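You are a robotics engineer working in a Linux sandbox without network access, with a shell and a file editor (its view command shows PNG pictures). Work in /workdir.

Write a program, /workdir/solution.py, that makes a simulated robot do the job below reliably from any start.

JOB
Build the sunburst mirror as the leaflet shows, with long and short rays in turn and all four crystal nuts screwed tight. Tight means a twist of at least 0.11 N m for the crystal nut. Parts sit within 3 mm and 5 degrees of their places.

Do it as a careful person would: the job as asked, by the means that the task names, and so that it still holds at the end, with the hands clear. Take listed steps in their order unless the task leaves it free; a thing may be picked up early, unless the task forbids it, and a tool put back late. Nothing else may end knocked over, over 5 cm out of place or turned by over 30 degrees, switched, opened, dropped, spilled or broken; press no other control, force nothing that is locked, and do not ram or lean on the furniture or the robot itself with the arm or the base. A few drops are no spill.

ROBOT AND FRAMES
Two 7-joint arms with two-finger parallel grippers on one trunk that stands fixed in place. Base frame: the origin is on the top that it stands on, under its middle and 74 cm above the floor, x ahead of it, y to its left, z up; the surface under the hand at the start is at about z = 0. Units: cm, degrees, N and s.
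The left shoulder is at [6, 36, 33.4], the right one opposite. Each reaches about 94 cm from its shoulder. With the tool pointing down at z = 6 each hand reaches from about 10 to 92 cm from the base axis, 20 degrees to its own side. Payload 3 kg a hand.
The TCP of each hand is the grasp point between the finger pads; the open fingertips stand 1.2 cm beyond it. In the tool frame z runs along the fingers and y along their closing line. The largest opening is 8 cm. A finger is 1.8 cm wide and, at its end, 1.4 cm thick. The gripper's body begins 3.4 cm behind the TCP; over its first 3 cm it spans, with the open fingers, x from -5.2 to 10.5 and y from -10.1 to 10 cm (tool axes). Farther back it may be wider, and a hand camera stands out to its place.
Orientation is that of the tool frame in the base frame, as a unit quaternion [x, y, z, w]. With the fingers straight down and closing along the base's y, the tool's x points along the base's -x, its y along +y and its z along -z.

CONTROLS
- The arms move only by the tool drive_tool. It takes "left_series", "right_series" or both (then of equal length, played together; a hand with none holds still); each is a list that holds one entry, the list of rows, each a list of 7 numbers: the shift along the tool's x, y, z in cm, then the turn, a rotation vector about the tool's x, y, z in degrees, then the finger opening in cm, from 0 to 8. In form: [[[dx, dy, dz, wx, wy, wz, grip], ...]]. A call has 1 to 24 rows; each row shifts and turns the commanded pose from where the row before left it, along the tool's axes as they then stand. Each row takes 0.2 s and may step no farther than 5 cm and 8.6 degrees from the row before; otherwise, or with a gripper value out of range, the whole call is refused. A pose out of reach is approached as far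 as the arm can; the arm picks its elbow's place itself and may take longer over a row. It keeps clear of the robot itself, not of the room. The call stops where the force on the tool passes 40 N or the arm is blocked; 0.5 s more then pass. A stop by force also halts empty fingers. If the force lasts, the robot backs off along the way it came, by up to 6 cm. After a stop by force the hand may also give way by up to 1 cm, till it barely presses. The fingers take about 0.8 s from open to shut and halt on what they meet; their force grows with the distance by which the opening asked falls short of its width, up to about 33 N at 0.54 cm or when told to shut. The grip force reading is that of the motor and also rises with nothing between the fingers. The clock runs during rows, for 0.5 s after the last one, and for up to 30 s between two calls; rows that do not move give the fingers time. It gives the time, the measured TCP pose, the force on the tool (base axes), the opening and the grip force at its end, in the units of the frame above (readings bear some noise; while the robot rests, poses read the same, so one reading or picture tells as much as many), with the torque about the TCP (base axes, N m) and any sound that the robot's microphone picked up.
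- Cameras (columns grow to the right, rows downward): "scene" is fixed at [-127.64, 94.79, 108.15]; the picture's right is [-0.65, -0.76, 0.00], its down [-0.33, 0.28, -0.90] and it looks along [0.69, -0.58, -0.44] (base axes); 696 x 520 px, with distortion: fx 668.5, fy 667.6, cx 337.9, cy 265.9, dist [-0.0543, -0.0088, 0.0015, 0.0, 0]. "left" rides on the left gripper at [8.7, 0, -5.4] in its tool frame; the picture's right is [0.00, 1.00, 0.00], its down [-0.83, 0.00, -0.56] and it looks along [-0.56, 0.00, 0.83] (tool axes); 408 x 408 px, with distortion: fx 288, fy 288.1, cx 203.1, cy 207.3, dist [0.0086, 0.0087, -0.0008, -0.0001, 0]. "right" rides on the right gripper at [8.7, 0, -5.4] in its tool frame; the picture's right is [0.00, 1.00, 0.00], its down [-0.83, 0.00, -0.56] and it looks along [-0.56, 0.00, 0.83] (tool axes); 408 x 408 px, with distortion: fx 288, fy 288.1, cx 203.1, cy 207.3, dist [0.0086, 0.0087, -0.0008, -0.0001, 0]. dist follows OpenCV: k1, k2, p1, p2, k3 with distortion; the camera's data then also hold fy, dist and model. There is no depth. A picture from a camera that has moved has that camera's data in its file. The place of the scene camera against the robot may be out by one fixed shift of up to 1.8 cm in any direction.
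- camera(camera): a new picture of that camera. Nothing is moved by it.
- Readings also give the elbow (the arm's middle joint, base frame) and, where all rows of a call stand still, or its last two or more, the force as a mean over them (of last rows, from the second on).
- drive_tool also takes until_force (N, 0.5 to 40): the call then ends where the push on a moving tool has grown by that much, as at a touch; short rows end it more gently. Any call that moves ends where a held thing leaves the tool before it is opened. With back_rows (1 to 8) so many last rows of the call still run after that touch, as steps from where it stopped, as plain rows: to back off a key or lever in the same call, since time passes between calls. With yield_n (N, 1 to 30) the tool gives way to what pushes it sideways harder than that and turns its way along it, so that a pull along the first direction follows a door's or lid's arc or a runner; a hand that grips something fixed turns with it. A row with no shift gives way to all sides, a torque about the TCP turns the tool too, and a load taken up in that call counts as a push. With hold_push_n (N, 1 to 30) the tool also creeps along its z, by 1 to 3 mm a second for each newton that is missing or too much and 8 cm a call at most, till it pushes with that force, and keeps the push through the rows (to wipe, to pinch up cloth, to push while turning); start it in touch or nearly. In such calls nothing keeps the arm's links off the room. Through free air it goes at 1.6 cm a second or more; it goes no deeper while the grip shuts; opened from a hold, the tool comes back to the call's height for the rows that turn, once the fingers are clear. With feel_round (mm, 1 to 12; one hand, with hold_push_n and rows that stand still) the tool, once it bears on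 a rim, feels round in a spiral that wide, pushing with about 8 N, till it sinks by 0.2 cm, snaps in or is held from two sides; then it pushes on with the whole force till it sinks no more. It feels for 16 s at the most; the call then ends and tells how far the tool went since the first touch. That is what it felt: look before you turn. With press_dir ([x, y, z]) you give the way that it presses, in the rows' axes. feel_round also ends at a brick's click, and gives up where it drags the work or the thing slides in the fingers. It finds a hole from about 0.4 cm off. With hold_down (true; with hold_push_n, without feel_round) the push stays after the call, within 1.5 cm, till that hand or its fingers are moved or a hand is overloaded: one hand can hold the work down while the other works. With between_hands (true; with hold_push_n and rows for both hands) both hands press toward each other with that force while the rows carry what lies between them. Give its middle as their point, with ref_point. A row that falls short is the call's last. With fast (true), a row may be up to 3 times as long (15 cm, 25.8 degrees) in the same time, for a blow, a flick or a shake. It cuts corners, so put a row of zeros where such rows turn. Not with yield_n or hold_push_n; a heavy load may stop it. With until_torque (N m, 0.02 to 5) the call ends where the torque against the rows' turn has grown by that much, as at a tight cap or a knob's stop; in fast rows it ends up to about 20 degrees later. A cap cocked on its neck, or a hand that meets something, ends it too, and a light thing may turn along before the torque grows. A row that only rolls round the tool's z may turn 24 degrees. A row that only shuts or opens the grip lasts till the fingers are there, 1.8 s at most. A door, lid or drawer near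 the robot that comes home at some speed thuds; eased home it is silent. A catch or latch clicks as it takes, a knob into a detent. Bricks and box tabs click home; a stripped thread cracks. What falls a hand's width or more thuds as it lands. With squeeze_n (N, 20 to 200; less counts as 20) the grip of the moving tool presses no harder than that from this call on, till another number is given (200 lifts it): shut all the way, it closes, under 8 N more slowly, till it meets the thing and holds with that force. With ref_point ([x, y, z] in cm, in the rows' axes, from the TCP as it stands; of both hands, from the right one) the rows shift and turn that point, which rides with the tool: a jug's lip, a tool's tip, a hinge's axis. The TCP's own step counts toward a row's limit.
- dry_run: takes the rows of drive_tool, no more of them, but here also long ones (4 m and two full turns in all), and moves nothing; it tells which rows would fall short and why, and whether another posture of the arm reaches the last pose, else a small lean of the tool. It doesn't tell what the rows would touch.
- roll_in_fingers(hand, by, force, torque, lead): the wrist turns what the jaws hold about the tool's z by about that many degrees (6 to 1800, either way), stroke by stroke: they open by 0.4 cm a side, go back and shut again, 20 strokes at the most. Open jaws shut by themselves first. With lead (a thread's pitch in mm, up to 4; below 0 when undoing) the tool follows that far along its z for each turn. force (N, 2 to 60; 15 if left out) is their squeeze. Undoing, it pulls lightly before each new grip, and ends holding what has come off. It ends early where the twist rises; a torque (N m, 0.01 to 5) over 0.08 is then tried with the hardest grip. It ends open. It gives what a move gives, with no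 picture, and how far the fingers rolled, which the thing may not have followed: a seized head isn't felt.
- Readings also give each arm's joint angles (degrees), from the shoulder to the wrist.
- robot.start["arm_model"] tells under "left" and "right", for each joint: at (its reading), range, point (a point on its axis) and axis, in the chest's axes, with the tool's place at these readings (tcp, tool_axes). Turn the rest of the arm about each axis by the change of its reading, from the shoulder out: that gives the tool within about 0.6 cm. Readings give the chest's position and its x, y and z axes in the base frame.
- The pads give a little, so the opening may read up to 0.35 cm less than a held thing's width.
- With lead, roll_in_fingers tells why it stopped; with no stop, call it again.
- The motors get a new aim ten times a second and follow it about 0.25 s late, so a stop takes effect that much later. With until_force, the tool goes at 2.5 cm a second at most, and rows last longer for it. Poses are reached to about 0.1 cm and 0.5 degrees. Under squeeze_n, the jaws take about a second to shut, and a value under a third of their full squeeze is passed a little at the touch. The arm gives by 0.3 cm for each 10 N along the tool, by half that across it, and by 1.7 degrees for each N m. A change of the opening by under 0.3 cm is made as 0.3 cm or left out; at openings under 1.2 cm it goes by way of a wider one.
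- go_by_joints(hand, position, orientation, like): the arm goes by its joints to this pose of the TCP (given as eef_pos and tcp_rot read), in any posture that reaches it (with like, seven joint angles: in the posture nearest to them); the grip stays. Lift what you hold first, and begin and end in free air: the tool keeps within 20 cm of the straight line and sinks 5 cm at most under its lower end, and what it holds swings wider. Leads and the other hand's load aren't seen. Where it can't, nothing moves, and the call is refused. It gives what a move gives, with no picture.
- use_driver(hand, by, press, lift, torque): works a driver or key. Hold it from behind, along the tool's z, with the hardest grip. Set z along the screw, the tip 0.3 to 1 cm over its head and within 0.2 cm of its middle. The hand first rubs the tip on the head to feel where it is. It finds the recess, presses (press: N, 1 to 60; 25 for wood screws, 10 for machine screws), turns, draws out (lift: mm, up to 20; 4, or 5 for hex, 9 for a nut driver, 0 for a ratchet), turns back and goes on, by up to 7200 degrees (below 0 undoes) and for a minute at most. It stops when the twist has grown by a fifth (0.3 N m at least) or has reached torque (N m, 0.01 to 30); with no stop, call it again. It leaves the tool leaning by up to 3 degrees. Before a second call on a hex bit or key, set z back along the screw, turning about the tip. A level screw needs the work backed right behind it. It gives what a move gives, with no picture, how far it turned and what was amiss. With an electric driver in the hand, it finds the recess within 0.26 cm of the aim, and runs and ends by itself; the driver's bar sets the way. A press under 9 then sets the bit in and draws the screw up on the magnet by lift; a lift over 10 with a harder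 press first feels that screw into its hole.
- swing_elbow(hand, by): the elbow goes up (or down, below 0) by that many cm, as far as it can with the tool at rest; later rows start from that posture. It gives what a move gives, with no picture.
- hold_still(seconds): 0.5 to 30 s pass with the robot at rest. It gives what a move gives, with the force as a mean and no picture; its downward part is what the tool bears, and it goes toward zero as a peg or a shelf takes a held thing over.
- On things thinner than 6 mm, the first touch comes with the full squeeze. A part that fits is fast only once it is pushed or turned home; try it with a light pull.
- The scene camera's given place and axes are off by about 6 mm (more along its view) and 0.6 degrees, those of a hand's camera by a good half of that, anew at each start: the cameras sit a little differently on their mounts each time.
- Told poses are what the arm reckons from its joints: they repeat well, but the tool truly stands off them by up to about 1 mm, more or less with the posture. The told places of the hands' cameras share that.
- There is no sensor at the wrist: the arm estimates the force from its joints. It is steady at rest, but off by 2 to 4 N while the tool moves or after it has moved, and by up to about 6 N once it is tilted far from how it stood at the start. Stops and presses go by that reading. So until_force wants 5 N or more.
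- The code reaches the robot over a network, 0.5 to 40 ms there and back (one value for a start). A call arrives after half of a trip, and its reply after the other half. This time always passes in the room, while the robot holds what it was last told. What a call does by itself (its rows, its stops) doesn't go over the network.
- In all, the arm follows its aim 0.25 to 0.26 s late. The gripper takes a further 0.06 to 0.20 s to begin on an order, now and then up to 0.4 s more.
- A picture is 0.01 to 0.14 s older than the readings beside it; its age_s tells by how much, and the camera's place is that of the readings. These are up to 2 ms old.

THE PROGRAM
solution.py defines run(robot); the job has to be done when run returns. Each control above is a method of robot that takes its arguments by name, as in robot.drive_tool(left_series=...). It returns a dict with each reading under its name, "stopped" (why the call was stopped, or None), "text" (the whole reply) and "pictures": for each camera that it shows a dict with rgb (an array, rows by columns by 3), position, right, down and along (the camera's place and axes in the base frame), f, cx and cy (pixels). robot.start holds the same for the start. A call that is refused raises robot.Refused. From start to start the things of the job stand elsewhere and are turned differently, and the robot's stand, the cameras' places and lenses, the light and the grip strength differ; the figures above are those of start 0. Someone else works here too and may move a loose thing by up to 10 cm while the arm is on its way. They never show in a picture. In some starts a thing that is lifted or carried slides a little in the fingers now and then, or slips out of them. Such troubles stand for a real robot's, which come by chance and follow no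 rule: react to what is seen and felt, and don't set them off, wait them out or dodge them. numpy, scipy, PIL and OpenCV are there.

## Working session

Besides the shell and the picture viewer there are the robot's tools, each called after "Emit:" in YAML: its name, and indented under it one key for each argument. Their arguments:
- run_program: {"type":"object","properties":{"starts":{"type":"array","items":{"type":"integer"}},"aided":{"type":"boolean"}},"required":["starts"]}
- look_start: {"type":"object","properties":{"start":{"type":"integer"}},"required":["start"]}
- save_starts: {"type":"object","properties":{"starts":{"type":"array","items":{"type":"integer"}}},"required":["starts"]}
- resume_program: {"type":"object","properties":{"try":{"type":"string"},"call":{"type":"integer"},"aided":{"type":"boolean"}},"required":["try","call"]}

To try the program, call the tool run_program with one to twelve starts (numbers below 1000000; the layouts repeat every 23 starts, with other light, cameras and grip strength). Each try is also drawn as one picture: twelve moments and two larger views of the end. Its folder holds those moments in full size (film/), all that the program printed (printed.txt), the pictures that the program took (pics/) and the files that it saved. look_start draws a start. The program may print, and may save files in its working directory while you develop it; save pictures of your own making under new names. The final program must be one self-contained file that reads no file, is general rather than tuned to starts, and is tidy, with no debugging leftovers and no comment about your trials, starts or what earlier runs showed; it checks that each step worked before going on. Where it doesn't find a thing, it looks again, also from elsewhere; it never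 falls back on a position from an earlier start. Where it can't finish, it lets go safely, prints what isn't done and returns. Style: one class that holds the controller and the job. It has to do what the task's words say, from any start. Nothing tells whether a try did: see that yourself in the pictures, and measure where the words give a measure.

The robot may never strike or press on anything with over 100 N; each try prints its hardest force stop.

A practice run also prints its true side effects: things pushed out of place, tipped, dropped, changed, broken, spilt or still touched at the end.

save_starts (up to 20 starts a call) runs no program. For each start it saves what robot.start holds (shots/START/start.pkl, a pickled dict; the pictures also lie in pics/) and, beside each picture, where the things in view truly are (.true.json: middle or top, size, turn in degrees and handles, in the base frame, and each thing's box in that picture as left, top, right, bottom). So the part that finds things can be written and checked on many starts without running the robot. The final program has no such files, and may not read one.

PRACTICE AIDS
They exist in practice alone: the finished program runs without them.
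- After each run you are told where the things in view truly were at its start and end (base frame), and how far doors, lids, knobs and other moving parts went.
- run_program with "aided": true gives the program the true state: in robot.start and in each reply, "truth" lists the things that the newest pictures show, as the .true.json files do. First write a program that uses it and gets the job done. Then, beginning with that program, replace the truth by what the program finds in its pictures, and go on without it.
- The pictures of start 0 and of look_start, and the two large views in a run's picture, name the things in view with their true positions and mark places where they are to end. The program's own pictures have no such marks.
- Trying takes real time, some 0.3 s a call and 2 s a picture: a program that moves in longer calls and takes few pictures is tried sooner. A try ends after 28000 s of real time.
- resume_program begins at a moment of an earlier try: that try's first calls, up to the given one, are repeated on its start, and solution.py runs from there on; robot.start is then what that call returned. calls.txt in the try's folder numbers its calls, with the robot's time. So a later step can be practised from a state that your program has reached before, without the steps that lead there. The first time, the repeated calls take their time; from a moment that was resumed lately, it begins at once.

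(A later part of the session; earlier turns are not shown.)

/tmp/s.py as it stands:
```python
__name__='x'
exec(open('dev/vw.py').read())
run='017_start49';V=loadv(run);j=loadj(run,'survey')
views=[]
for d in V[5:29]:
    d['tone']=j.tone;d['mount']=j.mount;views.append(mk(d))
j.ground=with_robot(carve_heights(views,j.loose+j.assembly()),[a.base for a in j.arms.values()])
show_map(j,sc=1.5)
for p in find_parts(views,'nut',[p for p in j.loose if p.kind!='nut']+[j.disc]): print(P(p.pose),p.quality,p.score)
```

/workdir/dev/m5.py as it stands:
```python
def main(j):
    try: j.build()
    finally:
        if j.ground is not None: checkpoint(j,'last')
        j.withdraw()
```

```bash
cd /workdir && wc -l src/*.py && cat build.py && cat dev/mk6.py && cat dev/inject.py
```

```text
    94 src/a_geometry.py
   161 src/b_kit.py
   481 src/c_vision.py
   111 src/d_map.py
   116 src/e_arm.py
  1087 src/f_job.py
  2050 total
import sys,glob,base64,zlib
s=''.join(open(f).read() for f in sorted(glob.glob('src/[a-z]_*.py')))
if len(sys.argv)>1:
    s+='\n\nimport base64,zlib\nRESUME=%s\n'%('zlib.decompress(base64.b64decode(%r))'%base64.b64encode(zlib.compress(open(sys.argv[2],'rb').read())) if len(sys.argv)>2 else None)
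    s+="TRACED='survey search find_disc calibrate_close recognise free_up clear_away pick park draw_out slide_disc choose_spot put_in line_up add rise check_seated turn_nut tighten turn_to roll_over dismiss close_on search_around take_strays inspect measure_held sink'.split()\n"
    s+=open('dev/wrap.py').read()+open('dev/%s.py'%sys.argv[1]).read()
open('solution.py','w').write(s);compile(s,'solution.py','exec')
"""mk6.py START:mode ... -> dev/m6.py with drop injection on these (saved) starts"""
import sys,pickle
modes={}
for a in sys.argv[1:]:
    s,m=a.split(':');st=pickle.load(open(f'shots/{s}/start.pkl','rb'))
    modes[tuple(round(float(x),2) for x in st['pictures']['scene']['position'])]=(int(s),m)
open('dev/m6.py','w').write('MODES=%r\n'%modes+open('dev/inject.py').read()+open('dev/m5.py').read().replace('def main(j):','def main(j):\n    setup(j)'))
def setup(j):
    global roll_of
    key=tuple(round(float(x),2) for x in j.robot.start['pictures']['scene']['position'])
    if key not in MODES: return
    seed,mode=MODES[key];rng=np.random.default_rng(seed);say('MODE',mode);print('MODE',mode)
    chance={'rays':lambda k:.45*(k in GEM_AT),'late':lambda k:.6*(k not in GEM_AT),'all':lambda k:.25,'flip':lambda k:0}[mode]
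    if mode=='late':
        j.lacking=lambda:[k for k,n in dict(KIT,**{'long ray':3,'short ray':3}).items() if sum(p.kind==k for p in j.fitted)<n]
    if mode=='rays':
        j.lacking=lambda:[k for k,n in {'long ray':6,'short ray':6}.items() if sum(p.kind==k for p in j.fitted)<n];j.tighten_nuts=lambda:None
    if mode=='flip':
        j.lacking=lambda:[k for k,n in {'long ray':4,'short ray':4}.items() if sum(p.kind==k for p in j.fitted)<n];j.tighten_nuts=lambda:None
        true_roll=roll_of;left={'long ray':[1,0,0,1,2,0,0,0],'short ray':[1,0,0,1,2,0,0,0]}
        def roll_of(view,ray):
            r=true_roll(view,ray);say('roll',r)
            q=left[ray.kind]
            free=j.is_free([levelled(ray.pose)@pose(3.05,y,1.7) for y in(-2,0,2)],j.obstacles([ray]),2.4)
            if q and j.fitted and free:
                if q[0]==1 and r==0: q.pop(0);say('FLIP');return 1
                if q[0]==2 and r: q.pop(0);say('FLIP2');return -r
                if q[0]==0 and r==0: q.pop(0)
            return r
    follow=j.follow;budget=[7]
    def dropping(path):
        if not j.held or j.held.stray or budget[0]<=0 or len(path)<6 or tilt_of(j.held.grip)>25 or rng.uniform()>chance(j.held.kind)*(1 if DEPTH[0] and sys._getframe(2).f_code.co_name=='put_in' else .15): return follow(path)
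        budget[0]-=1
        k=int(len(path)*(rng.uniform(.2,1) if rng.uniform()<.4 else rng.uniform(.8,1)))
        if not j.drive(path[:max(1,k-4)],2.5,rests=0): return False
        say('DROP',j.held.kind,P(j.hand@j.held.grip))
        j.opening=min(8.,j.width+.5);held,j.held=j.held,None
        j.drive(path[max(1,k-4):k+3],2.5,rests=0);j.move(raised(j.hand,2.5));j.set_fingers(0);j.held=held
        return False
    j.follow=dropping
```

```bash
cd /workdir && sed -n 1,420p src/f_job.py
```

```text
# ------------------------------------------------------------------- the job

APPROACH_OPENING = {"long ray": 2.4, "short ray": 2.4, "mirror": 1.4, "bezel": 1.5, "nut": 3.4, "lying nut": 3.2,
                    "disc": 2.0}
HELD_WIDTH = {"long ray": 1.3, "short ray": 1.3, "mirror": 0.35, "bezel": 0.4, "nut": 2.05, "lying nut": 2.05}
SEAT_SLACK = {"long ray": 0.35, "short ray": 0.35, "mirror": 0.35, "bezel": 0.3, "nut": 0.09}
SURVEY = [(36, bearing, 31, 27) for bearing in (-80, -48, -16, 16, 48, 78)] + [
    (52, bearing, 34, 15) for bearing in (70, 42, 14, -14, -42, -68)]
WORK_ROOM, WORK_RADIUS = 18.5, (41.5, 58.0)
HOVER, CARRY = 6.0, 1.0
NO_GRASP = 300.0    # the cost of a part that can't be gripped
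HUB_CLEARANCE = pose(x=0.12)    # a ray passes the hub's edge this far out
RAY_GRIP = 3.05    # how far from its hole a ray is held
RIGHTING = 50, -28    # the hand's lean as it takes a lying nut, and as it stands it up
NUT_GRIP = 2.9    # height of the TCP above a nut's foot
LOOSE_TURNS = 5    # these leave a nut just above the bezel, which one tight nut alone would tip up
TWIST = 0.16    # N m; the nuts count as tight from 0.11


def grasps(kind):
    """Ways to hold a part, as (cost, the hand's pose in the part's frame)."""
    leans = [(pitch, 0) for pitch in (0, 12, 22, 32, -12)]
    if kind in GEM_AT:
        spots = [(0, pose(RAY_GRIP, 0, 1.5)), (50, pose(1.5, 0, 1.5)), (60, pose(0, 0, 1.5))]
        leans += [(pitch, roll) for pitch in (0, 12, 22, 32) for roll in (-7, 7, -13, 13)]
    elif kind == "nut":
        spots = [(0, pose(z=NUT_GRIP, yaw=22.5 + angle)) for angle in range(0, 360, 45)]
        leans += [(-21, 0), (-28, 0), (42, 0)]
    elif kind == "lying nut":
        spots = [(20, pose(z=1.4))]
        leans += [(RIGHTING[0], 0)]
    else:
        radius, z, angles = {"mirror": ((RIM_INNER + RIM_OUTER) / 2, 1.85, range(0, 360, 30)),
                             "bezel": ((WALL_INNER + WALL_OUTER) / 2, 2.0, np.add(STUD_ANGLES, 45))}[kind]
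        spots = [(0, pose(yaw=angle) @ pose(radius, 0, z, side)) for angle in angles for side in (90, -90)]
    options = []
    for (cost, spot), (pitch, roll) in itertools.product(spots, leans):
        lean = pose(pitch=pitch, roll=roll)
        sag = -1.2 - carry(lean, hand_points(APPROACH_OPENING[kind])[:18])[:, 2].min()
        options.append((0 if pitch == RIGHTING[0] else cost + abs(pitch) + 2.5 * abs(roll), raised(spot, sag) @ lean))
    return options


def holds_well(part):
    """Whether a part sits in the hand so that it can be put in."""
    hand = np.linalg.inv(part.grip)
    return (not part.stray and tilt_of(hand) < (4 if part.kind == "nut" else 15)
            and (part.kind not in GEM_AT or hand[0, 3] > RAY_GRIP - 0.7))


def hugging(start, path, heights, points):
    """A path on which points of the hand keep close to the table, and rise only where there is something to clear."""
    swept = np.array([carry(place, points) for place in path])
    levels = np.array([place[2, 3] for place in path])
    needs = levels + (np.maximum(heights[map_cells(swept)] + 0.5, CARRY) - swept[..., 2]).max(1)
    needs[[0, -1]] = np.maximum(needs, levels)[[0, -1]]
    apart = abs(np.subtract.outer(range(len(path)), range(len(path))))
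    low = [raised(place, lift) for place, lift in zip(path, (needs - 0.5 * (apart - 3).clip(0)).max(1) - levels)]
    return straight(start, low[0]) + low[1:] + straight(low[-1], path[-1])


def seats(kind):
    """Where parts of a kind belong, as poses in the disc's frame."""
    if kind in GEM_AT:
        first = 0 if kind == "long ray" else 30
        return [pose(yaw=angle) @ pose(PIN_CIRCLE, 0, PLATE_TOP) for angle in range(first, 360, 60)]
    if kind == "mirror":
        return [pose(z=HUB_TOP, yaw=angle) for angle in range(0, 360, 15)]
    if kind == "bezel":
        return [pose(z=HUB_TOP + FLANGE_TOP, yaw=angle) for angle in range(0, 360, 90)]
    return [raised(stud_at(angle), HUB_TOP + FLANGE_TOP + BEZEL_FLOOR) for angle in STUD_ANGLES]


class SunburstBuilder:
    """Drives the robot through the job and keeps track of where the parts are."""

    def __init__(self, robot):
        self.robot = robot
        self.reading = robot.start
        self.arms = {side: arm_model(robot.start, side) for side in ("left", "right")}
        self.side = "right"         # the working arm
        self.opening = 8.0          # what its fingers were last told
        self.mount = np.eye(4)      # its camera's true pose against the told one
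        self.tone = None            # the table's colour in that camera
        self.ground = None          # heights of all that is no part of the kit
        self.disc = None
        self.spot = None            # where the disc is to stand for the work
        self.loose = []             # parts on the table
        self.fitted = []            # parts on the disc; .seat is their pose in its frame
        self.held = None            # the part in the hand; .grip is its pose in the hand's frame
        self.missed = []            # poses that the arm set out for in vain
        self.mirages = []           # finds that did not stand a closer look

    # -------------------------------------------------------------- moving

    @property
    def arm(self):
        return self.arms[self.side]

    @property
    def hand(self):
        tool = pose(*self.reading[self.side + "_eef_pos"])
        tool[:3, :3] = Rotation.from_quat(self.reading[self.side + "_tcp_rot"]).as_matrix()
        return tool @ HAND_TO_TOOL

    @property
    def joints(self):
        return self.reading[self.side + "_joint angles"]

    @property
    def contorted(self):
        """Whether the elbow has swung far to the side, or the wrist has flipped over."""
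        return abs(self.joints[2]) > 45 or abs(self.joints[4]) > 80

    @property
    def width(self):
        return self.reading[self.side + "_width"]

    @property
    def slipped(self):
        """Whether the fingers have closed on the place of the part that they held."""
        return self.held is not None and self.width < 0.4 * self.held.width

    def call(self, control, **arguments):
        self.reading = getattr(self.robot, control)(**arguments)

    def drive(self, path, stride=4.5, rests=1, **options):
        """Run along a path of close poses. False if the move was stopped or fell far short."""
        stops = [self.hand]
        for behind, place, ahead in zip(stops + path, path, path[1:] + [None]):
            if (ahead is None or not is_near(stops[-1], ahead, stride, 8.4)
                    or np.linalg.norm((behind - 2 * place + ahead)[:3, 3]) > 0.8):
                stops.append(place)
        stops += stops[-1:] * rests
        for first in range(0, len(stops) - 1, 24):
            self.call("drive_tool", **self.series(stops[first:first + 25]), **options)
            if self.reading["stopped"] or self.slipped or not is_near(self.hand, stops[first:first + 25][-1], 2.5, 8):
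                return False
        return True

    def series(self, stops):
        """The rows that lead the working hand from pose to pose, as an argument of the controls."""
        tools = [place @ HAND_TO_TOOL for place in stops]
        return {self.side + "_series": [[[*map(float, offset(*step)), self.opening] for step in zip(tools, tools[1:])]]}

    def move(self, goal, stride=4.5, **options):
        return self.drive(straight(self.hand, goal, min(1.0, stride / 2)), stride, **options)

    def lower(self, goal, stride=0.4):
        """Move gently to a pose. False if something was touched on the way."""
        return self.move(goal, stride, until_force=7.0)

    def haul(self, goal):
        """Drag a load to a pose, going on after a jolt. False if it is stuck."""
        before = self.hand
        while not self.move(goal, 0.8, until_force=22.0):
            if distance(self.hand, goal) > distance(before, goal) - 0.2:
                return False
            before = self.hand
        return True

    def set_fingers(self, opening):
        self.opening = float(opening)
        self.drive([self.hand])

    def jump(self, goal):
        """Go by the joints to a pose well above the table, with the elbow upright. False if the robot refuses."""
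        joints = solve_joints(self.arm, goal)
        try:
            self.call("go_by_joints", hand=self.side, position=goal[:3, 3].tolist(),
                      orientation=Rotation.from_matrix((goal @ HAND_TO_TOOL)[:3, :3]).as_quat().tolist(),
                      **({} if joints is None else {"like": joints.tolist()}))
        except self.robot.Refused:
            return False
        return True

    def assembly(self):
        for part in self.fitted:
            part.pose = self.disc.pose @ part.seat
        return [self.disc] + self.fitted

    def obstacles(self, left_out=()):
        """The map of all but some parts. Only for a stray part may the fingers reach into others."""
        parts = heights_of(without(self.loose + self.assembly(), *left_out), any(part.stray for part in left_out))
        return np.maximum(grown(self.ground, 0.5), grown(parts, 0.25))

    def is_free(self, path, heights, opening, cargo=()):
        """Whether the arm can take all poses of a path without its hand or cargo touching anything."""
        points = np.vstack([hand_points(opening), np.reshape(cargo, (-1, 3))])
        swept = np.array([np.vstack([carry(place, points), wrist_points(self.arm, place)]) for place in path])
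        below = heights[map_cells(swept)]
        if ((swept[..., 2] < below + 0.3) & (below > 0)).any() or swept[..., 2].min() < -0.1:
            return False
        return all(solve_joints(self.arm, place) is not None or is_near(place, self.hand, 4, 15)
                   for place in path[::-2] + path[:1])

    def cargo(self):
        """Points under the held part; a stray one may hang lower than is known."""
        return carry(self.held.grip, underside(self.held.kind) - [0, 0, CARRY * self.held.stray]) if self.held else ()

    def reaches(self, path):
        """Whether the robot's own check of its joints and its body lets the arm follow a path."""
        stops = [self.hand] + path[::-(len(path) // 20 + 1)][::-1]
        return "short" not in self.robot.dry_run(**self.series(stops))["text"]

    def ways(self, goal):
        """Paths to a pose: the lowest and shortest first, then some by way of random stops."""
        start, end = polar(self.arm, self.hand), polar(self.arm, goal)
        wrist = -self.arm.sense * self.joints[6]
        start[3] = wrist + wrap(start[3] - wrist)
        hanging = -(self.cargo() @ self.hand[2, :3]).min() if self.held else 1.8
        bands = [(0, 99), (34, 99), (34, 44)] + [(radius, radius) for radius in (36, 44, 52, 60, 68)]
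        for z, (near, far) in itertools.product((0, 4.2, 6.5, 9, 14, 22), bands):
            vias = [np.r_[np.clip(stop[0], near, far), stop[1], max(stop[2], z + hanging), stop[3:]]
                    for stop in (start, end)]
            lifts = [np.r_[stop[:2], via[2:]] for stop, via in zip((start, end), vias)] if z < 9 else vias
            yield swing(self.arm, [start, lifts[0], *vias, lifts[1], end]) or [goal]
        dice = np.random.default_rng(len(self.missed))
        for top in np.linspace(8, 32, 250):
            lifts = [stop + [0, 0, dice.uniform(0, 5), 0, 0, 0] for stop in (start, end)]
            vias = [np.r_[dice.uniform(32, 60), stop[1] + dice.normal(0, 15), hanging + dice.uniform(4.2, top),
                          stop[3] * dice.uniform() + dice.normal(0, 40), stop[4:] * dice.uniform()]
                    for stop in (start, end)]
            yield swing(self.arm, [start, lifts[0], *vias, lifts[1], end])

    def route(self, goal, *onward):
        """A free way to a pose from which the arm can go on straight to further poses, or None.

        A part is carried close to the table where that can be done.
        """
        heights, cargo, start, low = self.obstacles(), self.cargo(), self.hand, []
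        if not self.is_free([goal], heights, self.width, cargo):
            return None
        if self.held:
            points = np.vstack([hand_points(self.width), cargo])
            low = [hugging(start, path, heights, points) for path in itertools.islice(self.ways(goal), 8)]
            low = sorted((path for path in low if max(place[2, 3] for place in path) < 14),
                         key=lambda path: sum(place[2, 3] for place in path))
        free = (path for path in itertools.chain(low, self.ways(goal))
                if self.is_free([place for place in path[2:] if not is_near(levelled(place), levelled(start), 0.05, 0.5)]
                                or [goal], heights, self.width, cargo))
        return next((path for path in itertools.islice(free, 3) if self.reaches(path + through(goal, *onward))), None)

    def follow(self, path):
        """Drive along a route. If the arm can't get to its end, it backs off."""
        behind, goal = [self.hand] + path, path[-1]
        if self.drive(path, 2.5 if self.held else 4.5) and (is_near(self.hand, goal, 0.4, 2) or self.move(goal)):
            return True
        if not self.slipped:
            self.missed.append(goal)
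            reached = np.argmin([np.linalg.norm(offset(self.hand, place) * [3, 3, 3, 1, 1, 1]) for place in behind])
            self.drive(behind[max(0, reached - 8):reached + 1][::-1])
        return False

    def was_missed(self, goal):
        return any(is_near(goal, other, 1, 5) for other in self.missed)

    def approach(self, options, opening=None):
        """Go to the first goal that can be reached, and return its label; None if there is none.

        Each option is a label, a goal in free air and the poses that the hand is to take after it.
        """
        if opening is not None and opening != self.opening:
            self.set_fingers(opening)
        self.right_elbow()
        untried = (option for option in options if not self.was_missed(option[1]))
        for label, *poses in itertools.islice(untried, 10):
            path = None if self.slipped else self.route(*poses)
            if path is not None and self.follow(path):
                return label
        return None

    def rise(self):
        """Lift the empty hand high above the table and set the elbow upright. False if there is no way."""
        bearing = np.clip(polar(self.arm, self.hand)[1], -70, 70)
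        for part, radius in itertools.product((1, 0.5, 0), (45, 38)):
            path = self.route(from_polar(self.arm, radius, bearing * part, 33, 0, 20))
            if path is not None and self.follow(path) and (not self.contorted or self.jump(self.hand)):
                return True
        return False

    def swing_round(self, radius, bearing, *rest):
        """From high above the table, go round the arm's base to a polar pose. False if the robot refuses."""
        start = polar(self.arm, self.hand)[1]
        return all(self.jump(from_polar(self.arm, radius, stop, *rest))
                   for stop in np.linspace(start, bearing, 2 + int(abs(bearing - start) / 90))[1:])

    def right_elbow(self):
        """Undo a sideways swing of the elbow."""
        _, lean, swung, *_ = self.joints
        joints = solve_joints(self.arm, self.hand)
        if abs(swung) > 75:
            if not self.held:
                self.rise()
        elif abs(swung) > 30 and abs(lean) > 15 and joints is not None and (
                abs(joints[6] - self.arm.limits[6].mean()) < np.ptp(self.arm.limits[6]) / 2 - 5):
            self.call("swing_elbow", hand=self.side, by=30.0)

    # -------------------------------------------------------------- looking

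    def look(self):
        view = make_view(self.robot.camera(camera=self.side)["pictures"][self.side], self.hand, self.width)
        set_mount(view, self.mount)
        classify(view, table_tone([view]) if self.tone is None else self.tone)
        return view

    def spot_disc(self, views):
        """The views that show the bare disc whole where it was last seen, each with the disc's pose."""
        fits = [(view, fit_rough(view, "disc", place, height_spread=1.0))
                for view in views for place in find_round(view, "disc")
                if (presence(view, new_part("disc", place)) or 0) > 0.35]
        sightings = [(view, levelled(fit.pose)) for view, fit in fits if fit.quality > 0.65]
        return [(view, place) for view, place in sightings if distance(place, sightings[-1][1]) < 1.5]

    def choose_arm(self):
        """Find the disc from above. The arm nearest to it works, and the other is parked high up."""
        for self.side in self.arms:
            self.move(raised(self.hand, max(0, 32 - self.hand[2, 3])))
        for self.side in self.arms:
            self.jump(from_polar(self.arm, 34, 0, 45, 0, 25))
        for bearing, self.side in itertools.product((0, 25, 50), ("right", "left")):
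            if bearing:
                self.jump(from_polar(self.arm, 34, self.arm.sense * bearing, 45, 0, 25))
            sightings = self.spot_disc([self.look()])
            if bearing:
                self.jump(from_polar(self.arm, 34, 0, 45, 0, 25))
            if sightings:
                worker, self.side = sorted(self.arms, key=lambda side: distance(self.arms[side].base, sightings[0][1]))
                self.jump(from_polar(self.arm, 32, 0, 62, 0, 25))
                self.side = worker
                return
        raise RuntimeError("the backing disc was not found")

    def sweep(self, twist=0.0):
        """Pictures of the whole table from above."""
        views = []
        self.set_fingers(8)
        for radius, bearing, z, pitch in SURVEY:
            if self.swing_round(radius, self.arm.sense * bearing, z, twist * (abs(bearing) < 60), pitch):
                self.call("hold_still", seconds=0.5)
                views.append(self.look())
        self.swing_round(36, polar(self.arm, self.hand)[1], 31, 0, 27)
        return views

    def survey(self):
        """Find the disc and the loose parts, and map all else."""
        views = self.sweep()
        self.tone = table_tone(views)
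        for view in views:
            classify(view, self.tone)
        sightings = self.spot_disc(views)
        if not sightings:
            raise RuntimeError("the backing disc was not found")
        seen_in = [view for view, _ in sightings]
        fit = calibrate(seen_in, sightings[0][1], self.mount)
        self.mount = fit.mount
        for view in views:
            set_mount(view, self.mount)
        self.disc = new_part("disc", orient_bare_disc(seen_in, levelled(fit.pose)))
        self.take_stock(views)
        if not self.all_known():
            views += self.sweep(40)
            self.take_stock(views)
        self.ground = with_robot(carve_heights(views, self.loose + self.assembly()),
                                 [arm.base for arm in self.arms.values()])

    def missing(self, kind):
        return KIT[kind] - sum(part.kind.endswith(kind) for part in self.loose + self.fitted + [self.held] if part)

    def all_known(self):
        return not any(map(self.missing, KIT))

    def doubt(self, part):
        """Below 0 for a find that can be trusted. Look-alikes lie far from the kit at first, and are mapped later."""
        if self.ground is None:
            foreign = max(0, distance(part.pose, self.disc.pose) - 55) / 60
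        else:
            foreign = 0.3 * (self.ground[map_cells(footprint(part).mean(0))] > 0) + 0.2 * self.strikes(part)
        perched = np.linalg.norm((footprint(part) - self.disc.pose[:3, 3])[:, :2], axis=1).min() < PLATE_RADIUS - 0.8
        return foreign + perched + (1.45 if part.kind == "nut" else 1.62) - part.quality - part.score

    def strikes(self, part):
        """How often a part was seen in the same place in vain."""
        return sum(other.kind == part.kind and distance(other.pose, part.pose) < 1.5 for other in self.mirages)

    def take_stock(self, views):
        """Forget the loose parts that pictures show to be gone, and find the ones that are missing."""
        everything = self.loose + self.assembly()
        for part in [part for part in self.loose if not part.stray]:
            scores = [presence(view, part, without(everything, part)) for view in views]
            if max((score for score in scores if score is not None), default=1) < 0.4:
                self.loose = without(self.loose, part)
        for kind in filter(self.missing, KIT):
            found = sorted(find_parts(views, kind, self.loose + self.assembly()), key=self.doubt)
            for part in [part for part in found if self.doubt(part) < 0][:self.missing(kind)]:
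                self.loose.append(part)
                if self.ground is not None:
                    self.ground[(grown(heights_of([part]), 2) > 0) & (self.ground < 5)] = 0

    def take_strays(self, views, place):
        """Find missing parts that have fallen over, or onto others, around a spot."""
        for kind in KIT:
            for _ in range(self.missing(kind)):
                points = [point for point in find_landmarks(views, kind, place, self.loose + self.fitted)
                          if not self.ground[map_cells(point)]]
                found = [stray_at(views, kind, point) for point in points[:3 if kind in GEM_AT else 8]]
                for part in found:
                    part.quality -= 0.08 * self.strikes(part)
                self.loose += [part for part in sorted(found, key=lambda part: -part.quality)[:1] if part.quality > 0.6]

    def look_down_on(self, place, height, turn=0.0):
        """A view of a spot from above, or with a turn from its side, or None if the hand can't get there."""
        radius, bearing = polar(self.arm, place)[:2]
        bearing -= 9 * turn / max(radius, 30)
        heights = self.obstacles()
        goals = (from_polar(self.arm, radius + beyond, bearing, height, turn, pitch)
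                 for beyond, pitch in itertools.product((5, -1, 11, -7, 17), (25, 10, 35)))
        if not self.approach((True, goal) for goal in goals if self.is_free([goal], heights, 8)):
            return None
```

```bash
cd /workdir && sed -n 420,760p src/f_job.py
```

```text
            return None
        self.set_fingers(8)
        return self.look()

    def turn_to(self, place):
        """If a spot lies far round the arm's base, go there high up, which spares the elbow, and look around."""
        bearing = np.clip(polar(self.arm, place)[1], -78, 78)
        if (abs(bearing - polar(self.arm, self.hand)[1]) > 40 or self.contorted) and self.rise():
            self.set_fingers(8)
            self.swing_round(36, bearing, 31, 0, 27)
            self.call("hold_still", seconds=0.5)
            self.take_stock([self.look()])

    def search_around(self, place):
        """Look for missing parts around a spot. True if none is missing any more."""
        views = []
        for height, turn in ((22, 0), (22, 40), (22, -40)):
            view = self.look_down_on(place, height, turn)
            if view is not None:
                views.append(view)
                self.track_disc(view)
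                self.take_stock([view])
                if self.all_known():
                    return True
        if views:
            self.take_strays(views, place)
        return self.all_known()

    def search(self, place):
        """Look around a spot, and then all over the table, for parts that are not where they were thought to be."""
        if self.search_around(place):
            return
        self.find_disc()
        for twist in (0, 40, -40):
            if not self.all_known() and self.rise():
                self.take_stock(self.sweep(twist))
            if self.all_known() or self.search_around(place if twist else self.disc.pose):
                return
        raise RuntimeError(f"a {next(filter(self.missing, KIT))} was not found")

    def track(self, view, part):
        """Measure a loose part that should be close to its known pose. False if it isn't there."""
        if part.stray:
            fit = fit_stray([view], part.kind, part.pose)
        else:
            starts = find_rays(view, part.kind) if part.kind in GEM_AT else find_round(view, part.kind)
            starts = [pose(*start[:3, 3], yaw_of(start if part.kind in GEM_AT else part.pose))
                      for start in starts if distance(start, part.pose) < 1.5]
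            fit = max((fit_rough(view, part.kind, start) for start in starts + [part.pose]), key=lambda fit: fit.quality)
        if fit.quality < (0.6 if part.stray else 0.7):
            return False
        period, yaw = TURN_PERIOD.get(part.kind, 360), yaw_of(part.pose)
        part.pose = fit.pose if part.stray else pose(*fit.pose[:2, 3], 0, yaw + wrap(yaw_of(fit.pose) - yaw, period))
        if part.kind in GEM_AT:
            part.rolled = roll_of(view, part)
            part.stray |= part.rolled != 0
        return True

    def in_front(self, *kinds):
        """Bodies of the held part and of the fitted ones of some kinds."""
        if self.held:
            self.held.pose = self.hand @ self.held.grip
        return placed_solids([part for part in self.assembly() if part.kind in kinds] + [self.held] * bool(self.held))

    def track_disc(self, view):
        """Measure the disc where it should be. False if it isn't there or can't be seen."""
        studs = placed_solids([self.disc])[2:]
        riders = [("stud", [stud_at(angle) for angle in STUD_ANGLES], self.in_front("mirror", "nut"))]
        if any(part and part.kind == "mirror" for part in self.fitted + [self.held]):
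            riders += [(kind, [part.seat for part in self.fitted if part.kind == kind],
                        self.in_front("mirror", "bezel", "nut") + studs) for kind in GEM_AT]
        fit = first_good(fit_edges([view], "disc", levelled(self.disc.pose) @ pose(*shift), (0.3, 0.3, 0.06, 0.1, 0.1, 1.0),
                                   (7, 4, 3, 2, 2), self.in_front(*KIT) + studs, riders)
                         for shift in [(0, 0), *ring(0.4, 0, 6)])
        if fit.quality < 0.6 or fit.quality * fit.count < 24:
            return False
        self.disc.pose = fit.pose
        return True

    def find_disc(self):
        """Look for the disc around its last known place."""
        known = self.disc.pose
        for height, turn in ((22, 0), (30, 30), (30, -30), (38, 0)):
            view = self.look_down_on(known, height, turn)
            for place in find_round(view, "disc") if view else []:
                self.disc.pose = orient_disc(view, pose(*place[:2, 3], 0, yaw_of(known)), self.fitted)
                if self.track_disc(view):
                    return self.take_stock([view])
                self.disc.pose = known
        raise RuntimeError("the backing disc was lost from sight")

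    def calibrate_close(self):
        """Calibrate the camera on the bare disc, from all sides that the arm can reach."""
        views, bearing = [], polar(self.arm, self.disc.pose)[1]
        for yaw, z in ((0, 18), (-70, 9), (0, 6), (70, 9), (150, 7)):
            side = pose(*self.disc.pose[:2, 3], 0, bearing + self.arm.sense * yaw)
            goals = [side @ pose(ahead + z * np.tan(np.radians(pitch)), 0, z, 0, pitch) for ahead in (0, 4, 8)
                     for pitch in ((28, 35) if z > 10 else (0, 12, 24))]
            heights = self.obstacles()
            if self.approach(((True, goal) for goal in goals if self.is_free([goal], heights, 8)), 8):
                views.append(self.look())
        fit = calibrate(views, self.disc.pose, self.mount) if len(views) > 1 else None
        if fit is None or fit.quality < 0.85:
            return False
        self.mount, self.disc.pose = fit.mount, levelled(fit.pose)
        return True

    # -------------------------------------------------------------- handling

    def free_grasps(self, part, heights):
        """Ways to hold a part that nothing hinders, the handiest first, as (cost, the hand's pose in its frame).

        For a stray part it has to do if the fingers get near enough to feel their way down.
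        """
        wrist = polar(self.arm, self.hand)[3]
        options = [(cost + 40 * short + 0.05 * abs(polar(self.arm, part.pose @ grasp)[3] - wrist / 3), short, grasp)
                   for cost, grasp in grasps(part.kind) for short in ((0, 0.5, 1.0, 1.6) if part.stray else [0])]
        for cost, short, grasp in sorted(options, key=lambda option: option[0]):
            path = [part.pose @ grasp @ pose(z=height) for height in np.linspace(short, HOVER, 6)]
            if (not short or tilt_of(grasp) < 25) and self.is_free(path, heights, APPROACH_OPENING[part.kind]):
                yield cost, grasp

    def grasp_cost(self, kind, place, heights):
        return next(self.free_grasps(new_part(kind, place), heights), (NO_GRASP,))[0]

    def recognise(self, part):
        """Measure the loose part below the hand. False if it has moved and has to be approached anew."""
        before, view = part.pose, self.look()
        if not self.track(view, part):
            self.dismiss(part)
            return False
        return is_near(before, part.pose, 1.5, 25)

    def relocate(self, part):
        self.loose = without(self.loose, part)
        self.search(part.pose)

    def dismiss(self, part):
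        """Look anew for a part that was not as it seemed."""
        self.mirages.append(part)
        self.relocate(part)

    def pick(self, part):
        """Take a loose part and lift it. False if it isn't in the hand."""
        self.turn_to(part.pose)
        if not any(part is other for other in self.loose):
            if not self.all_known():
                self.search(part.pose)
            return False
        options = ((grasp, part.pose @ grasp @ pose(z=HOVER), part.pose @ grasp)
                   for _, grasp in self.free_grasps(part, self.obstacles([part])))
        grasp = self.approach(options, APPROACH_OPENING[part.kind])
        if grasp is None and not self.free_up(part):
            if self.strikes(part) > 1:
                raise RuntimeError(f"a {part.kind} lies where it can't be reached")
            self.dismiss(part)
        if grasp is None or not self.recognise(part) or part.rolled and self.roll_over(part):
            return False
        goal = part.pose @ grasp
        if not self.close_on(part, goal):
            self.missed += [goal @ pose(z=HOVER)] * part.stray
            self.move(goal @ pose(z=HOVER))
            self.dismiss(part)
            return False
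        self.loose = without(self.loose, part)
        self.held, part.width = part, self.width
        part.grip = np.linalg.solve(self.hand, part.pose)
        pitch = Rotation.from_matrix(grasp[:3, :3]).as_euler("ZYX", degrees=True)[1]
        if part.kind in GEM_AT:
            part.grip = pose(*part.grip[:3, 3] * [1, 0, 1], pitch=-pitch)
        elif part.kind == "lying nut" and pitch > RIGHTING[0] - 1:
            crystal = carry(part.grip, [0, 0, NUT_FLAT]) * [1, 0, 1]
            part.kind, part.stray = "nut", False
            part.grip = pose(*crystal, pitch=-RIGHTING[1]) @ pose(z=-NUT_MIDDLE, yaw=22.5)
        else:
            part.grip[:3, :3], part.grip[1, 3] = grasp[:3, :3].T, np.linalg.inv(grasp)[1, 3]
        self.move(self.hand @ pose(z=(3 if part.stray else CARRY) / goal[2, 2]), 1.2)
        return self.still_held()

    def close_on(self, part, goal):
        """Go down to a pose and shut the fingers. If they find no such part there, they open again."""
        if not self.move(goal @ pose(z=3.2 if part.stray else 2.2)):
            return False
        if not self.lower(goal):
            if not part.stray or not is_near(self.hand, goal, 1.2, 5):
                return False
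            self.move(raised(self.hand, 0.1))
        self.set_fingers(0)
        if abs(self.width - HELD_WIDTH[part.kind]) < 0.33:
            return True
        self.set_fingers(APPROACH_OPENING[part.kind])
        return False

    def roll_over(self, ray):
        """Roll a ray that lies the wrong way up by a quarter turn. False if there is no room.

        The inner edge of a fingertip presses on the ray's top close to one side, and follows it round as it tips.
        """
        pivot = levelled(ray.pose) @ pose(2.0, ray.rolled * (0.65 - self.opening / 2), 1.2)
        arc = [pivot @ pose(*carry(pose(roll=-ray.rolled * angle), [0, -ray.rolled * 0.3, 1.3]))
               for angle in range(0, 90, 5)]
        if (ray.pose[2, 3] > 0.4 or not self.is_free([raised(arc[0], 3)] + arc, self.obstacles([ray]), self.opening + 1)
                or not self.approach([(True, raised(arc[0], 2), arc[0], arc[-1])])):
            return False
        self.move(raised(arc[0], 0.5))
        self.lower(raised(arc[0], -0.3), 0.1)
        pressed = self.hand[2, 3] - arc[0][2, 3] - 0.16
        self.drive([raised(place, pressed) for place in arc], 0.15)
        self.move(raised(self.hand, HOVER - 1))
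        self.relocate(ray)
        return True

    def still_held(self):
        """Whether the part is still between the fingers. If not, it is looked for."""
        if not self.slipped:
            return True
        self.held, place = None, self.hand @ self.held.grip
        self.move(raised(self.hand, 4), 2.0)
        self.search(place)
        return False

    def keep_out(self):
        """The cells of the map that the disc needs: its way to the work spot and the room around that."""
        points, start = map_points()[..., :2], self.disc.pose[:2, 3]
        way = self.spot[:2, 3] - start
        along = np.clip((points - start) @ way / max(way @ way, 1e-6), 0, 1)
        reach = WORK_ROOM if self.fitted else PLATE_RADIUS + 2.5
        return ((np.linalg.norm(points - start - along[..., None] * way, axis=-1) < reach)
                | (np.linalg.norm(points - self.spot[:2, 3], axis=-1) < WORK_ROOM))

    def parking_places(self, shun):
        """Free poses on the table for the held part from which it is easy to take again, the nearest first."""
        part, heights, here = self.held, self.obstacles(), self.hand
        room, roomy = room_around((heights > 0) | self.keep_out() | shun), grown(heights, 3.0 if part.rolled else 0.75)
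        beneath = levelled(np.linalg.inv(levelled(np.linalg.inv(part.grip))))
        hemmed, options = np.maximum(12 - room_around(self.ground > 5), 0), []
        for radius, bearing, turn in itertools.product(range(34, 70, 2), range(-100, 101, 2), range(-50, 51, 25)):
            hand = from_polar(self.arm, radius, bearing, 0, turn)
            options.append((distance(hand, here) + 0.5 * distance(hand, self.spot) + 0.05 * abs(turn)
                            + 2 * hemmed[map_cells(hand[:3, 3])], hand))
        offered = []
        for _, hand in sorted(options, key=lambda option: option[0]):
            place = hand @ beneath
            goal = place @ np.linalg.inv(part.grip)
            if (room[map_cells(carry(place, underside(part.kind)))].min() > 2.0
                    and all(distance(place, other) > 4 for other in offered)
                    and self.is_free([goal, raised(goal, HOVER)], roomy, APPROACH_OPENING[part.kind])
                    and self.grasp_cost(part.kind, place, roomy) < 10):
                offered.append(place)
                yield place

    def park(self, shun=False):
        """Put the held part down on a free spot of the table."""
        part = self.held
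        place = self.approach((place, *(raised(place, height) @ np.linalg.inv(part.grip) for height in (CARRY, 0, 9)))
                              for place in self.parking_places(shun))
        if not self.still_held():
            return
        if place is None:
            raise RuntimeError(f"there is no room to put down a {part.kind}")
        if not part.rolled and self.measure_held(self.look()):
            self.move(raised(place, CARRY) @ np.linalg.inv(part.grip))
        self.lower(raised(place, -0.03) @ np.linalg.inv(part.grip), 0.25)
        if self.still_held():
            part.pose, part.stray = place, part.rolled != 0 or part.kind == "lying nut"
            self.loose.append(part)
            self.release()

    def release(self):
        kind, self.held = self.held.kind, None
        self.set_fingers(APPROACH_OPENING[kind])
        self.move(raised(self.hand, HOVER - 1), 2.5)

    def measure_held(self, view):
        """Measure how the part sits in the fingers, where it may have slid. False if it can't be made out."""
        part = self.held
        guesses = [(0, 0.06, 1), (0, 0.3, 1), (0, 0.1, 6), (0.4, 0.3, 3), (-0.4, 0.3, 3)]
        if part.kind.endswith("nut"):
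            guesses = [(shift, 0.04, 0.5) for shift in (0, 0.3, -0.3)]
        fit = first_good(fit_edges([view], part.kind, view.hand @ pose(x=shift) @ part.grip, (0.3, 0.3, slid, tipped, tipped, 2),
                                   (10, 6, 4, 2.5, 2)) for shift, slid, tipped in guesses)
        if fit.quality < 0.6:
            return False
        part.grip = np.linalg.solve(view.hand, fit.pose)
        return True

    def free_up(self, part, *waiting):
        """For a part that can't be gripped, move a neighbour away or draw the part out. False if neither helps."""
        neighbours = [other for other in without(self.loose, part) if runs_into(footprint(part), other, 3)]
        if self.effort(part) >= NO_GRASP and any(self.free_grasps(part, self.obstacles([part] + neighbours))):
            if self.clear_away(neighbours, footprint(part), part, *waiting):
                return True
        plans = sorted(itertools.islice(self.drags(part), 10 if part.kind in GEM_AT else 0), key=lambda plan: len(plan[3]))
        for touch, shift, swept, blockers in plans[:3] if waiting else plans:
            if self.clear_away(blockers, swept, part, *waiting) if blockers else self.draw_out(part, touch, shift):
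                return True
        return not waiting and any(self.draw_out(part, touch, shift) for touch, shift, _, _ in plans)

    def clear_away(self, parts, points, *waiting):
        """Take a step toward moving parts away from some points. False if that can't be done."""
        if len(without(parts, *waiting)) < len(parts):
            return False
        part = min(parts, key=self.effort)
        if self.effort(part) >= NO_GRASP:
            return self.free_up(part, *waiting)
        zone = np.zeros(MAP_SHAPE)
        zone[map_cells(points[points[:, 2] < 4])] = 1
        if self.pick(part):
            self.park(grown(zone, 3) > 0)
        return True

    def fingertip_touches(self, ray, heights):
        """Poses of the shut hand that can draw a ray along, the best first, as (pose, whether it only pulls).

        The fingertip presses on the ray's top; that of a steeply leaning hand does better behind an edge.
        """
        tops = [(x, 0, RAY_TOP - 0.4) for x in (2.3, 3.6, 0.9, -0.6)]
        hooks = (GEM_AT[ray.kind] - 1.6, 0, 0.65), (3.0, -2.4, 0.45), (RAY_END + 0.85, 0, 0.7), (3.0, 2.4, 0.45)
        touches = []
        for pitch, turn in itertools.product((10, -10, 22, -20, 32, 42, 50), (0, -20, 20, -40, 40, -65, 65)):
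            yaw = polar(self.arm, ray.pose @ pose(x=3))[1] + turn
            askew = wrap(yaw - yaw_of(ray.pose), 90)
            spots = [(8 * abs(top[0] - 2.3) + 60 * (pitch > 32), top, False) for top in tops]
            spots += [(0.5 * abs(askew), hooks[round((yaw - yaw_of(ray.pose)) / 90) % 4], True)] * (pitch >= 32)
            for cost, spot, pulls in spots:
                touch = pose(*carry(ray.pose, spot), yaw, pitch) @ pose(-0.9 * np.sign(pitch), 0, 1.2)
                if (self.is_free([touch @ pose(z=height) for height in np.linspace(0.4, HOVER, 6)], heights, 0)
                        and not self.was_missed(touch @ pose(z=HOVER))):
                    touches.append((cost + abs(pitch) + 0.15 * abs(turn), touch, pulls))
        return [option[1:] for option in sorted(touches, key=lambda option: option[0])]

    def drags(self, ray):
        """Ways to draw a ray to where it is easy to grip, or else out into the open, the shortest first.

        Each is the touch, the shift, the points that ray and hand pass, and the loose parts in their way.
        """
        fixed, others = self.obstacles(self.loose), without(self.loose, ray)
        touches, roomy, options = self.fingertip_touches(ray, fixed)[:12], grown(fixed, 0.75), []
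        for angle, length in itertools.product(range(0, 360, 15), range(4, 26, 3)):
            shift = pose(*carry(pose(yaw=angle), [length, 0, 0]))
            swept = np.vstack([footprint(ray) + shift[:3, 3] * done / length for done in np.arange(2, length + 0.1, 0.5)])
```

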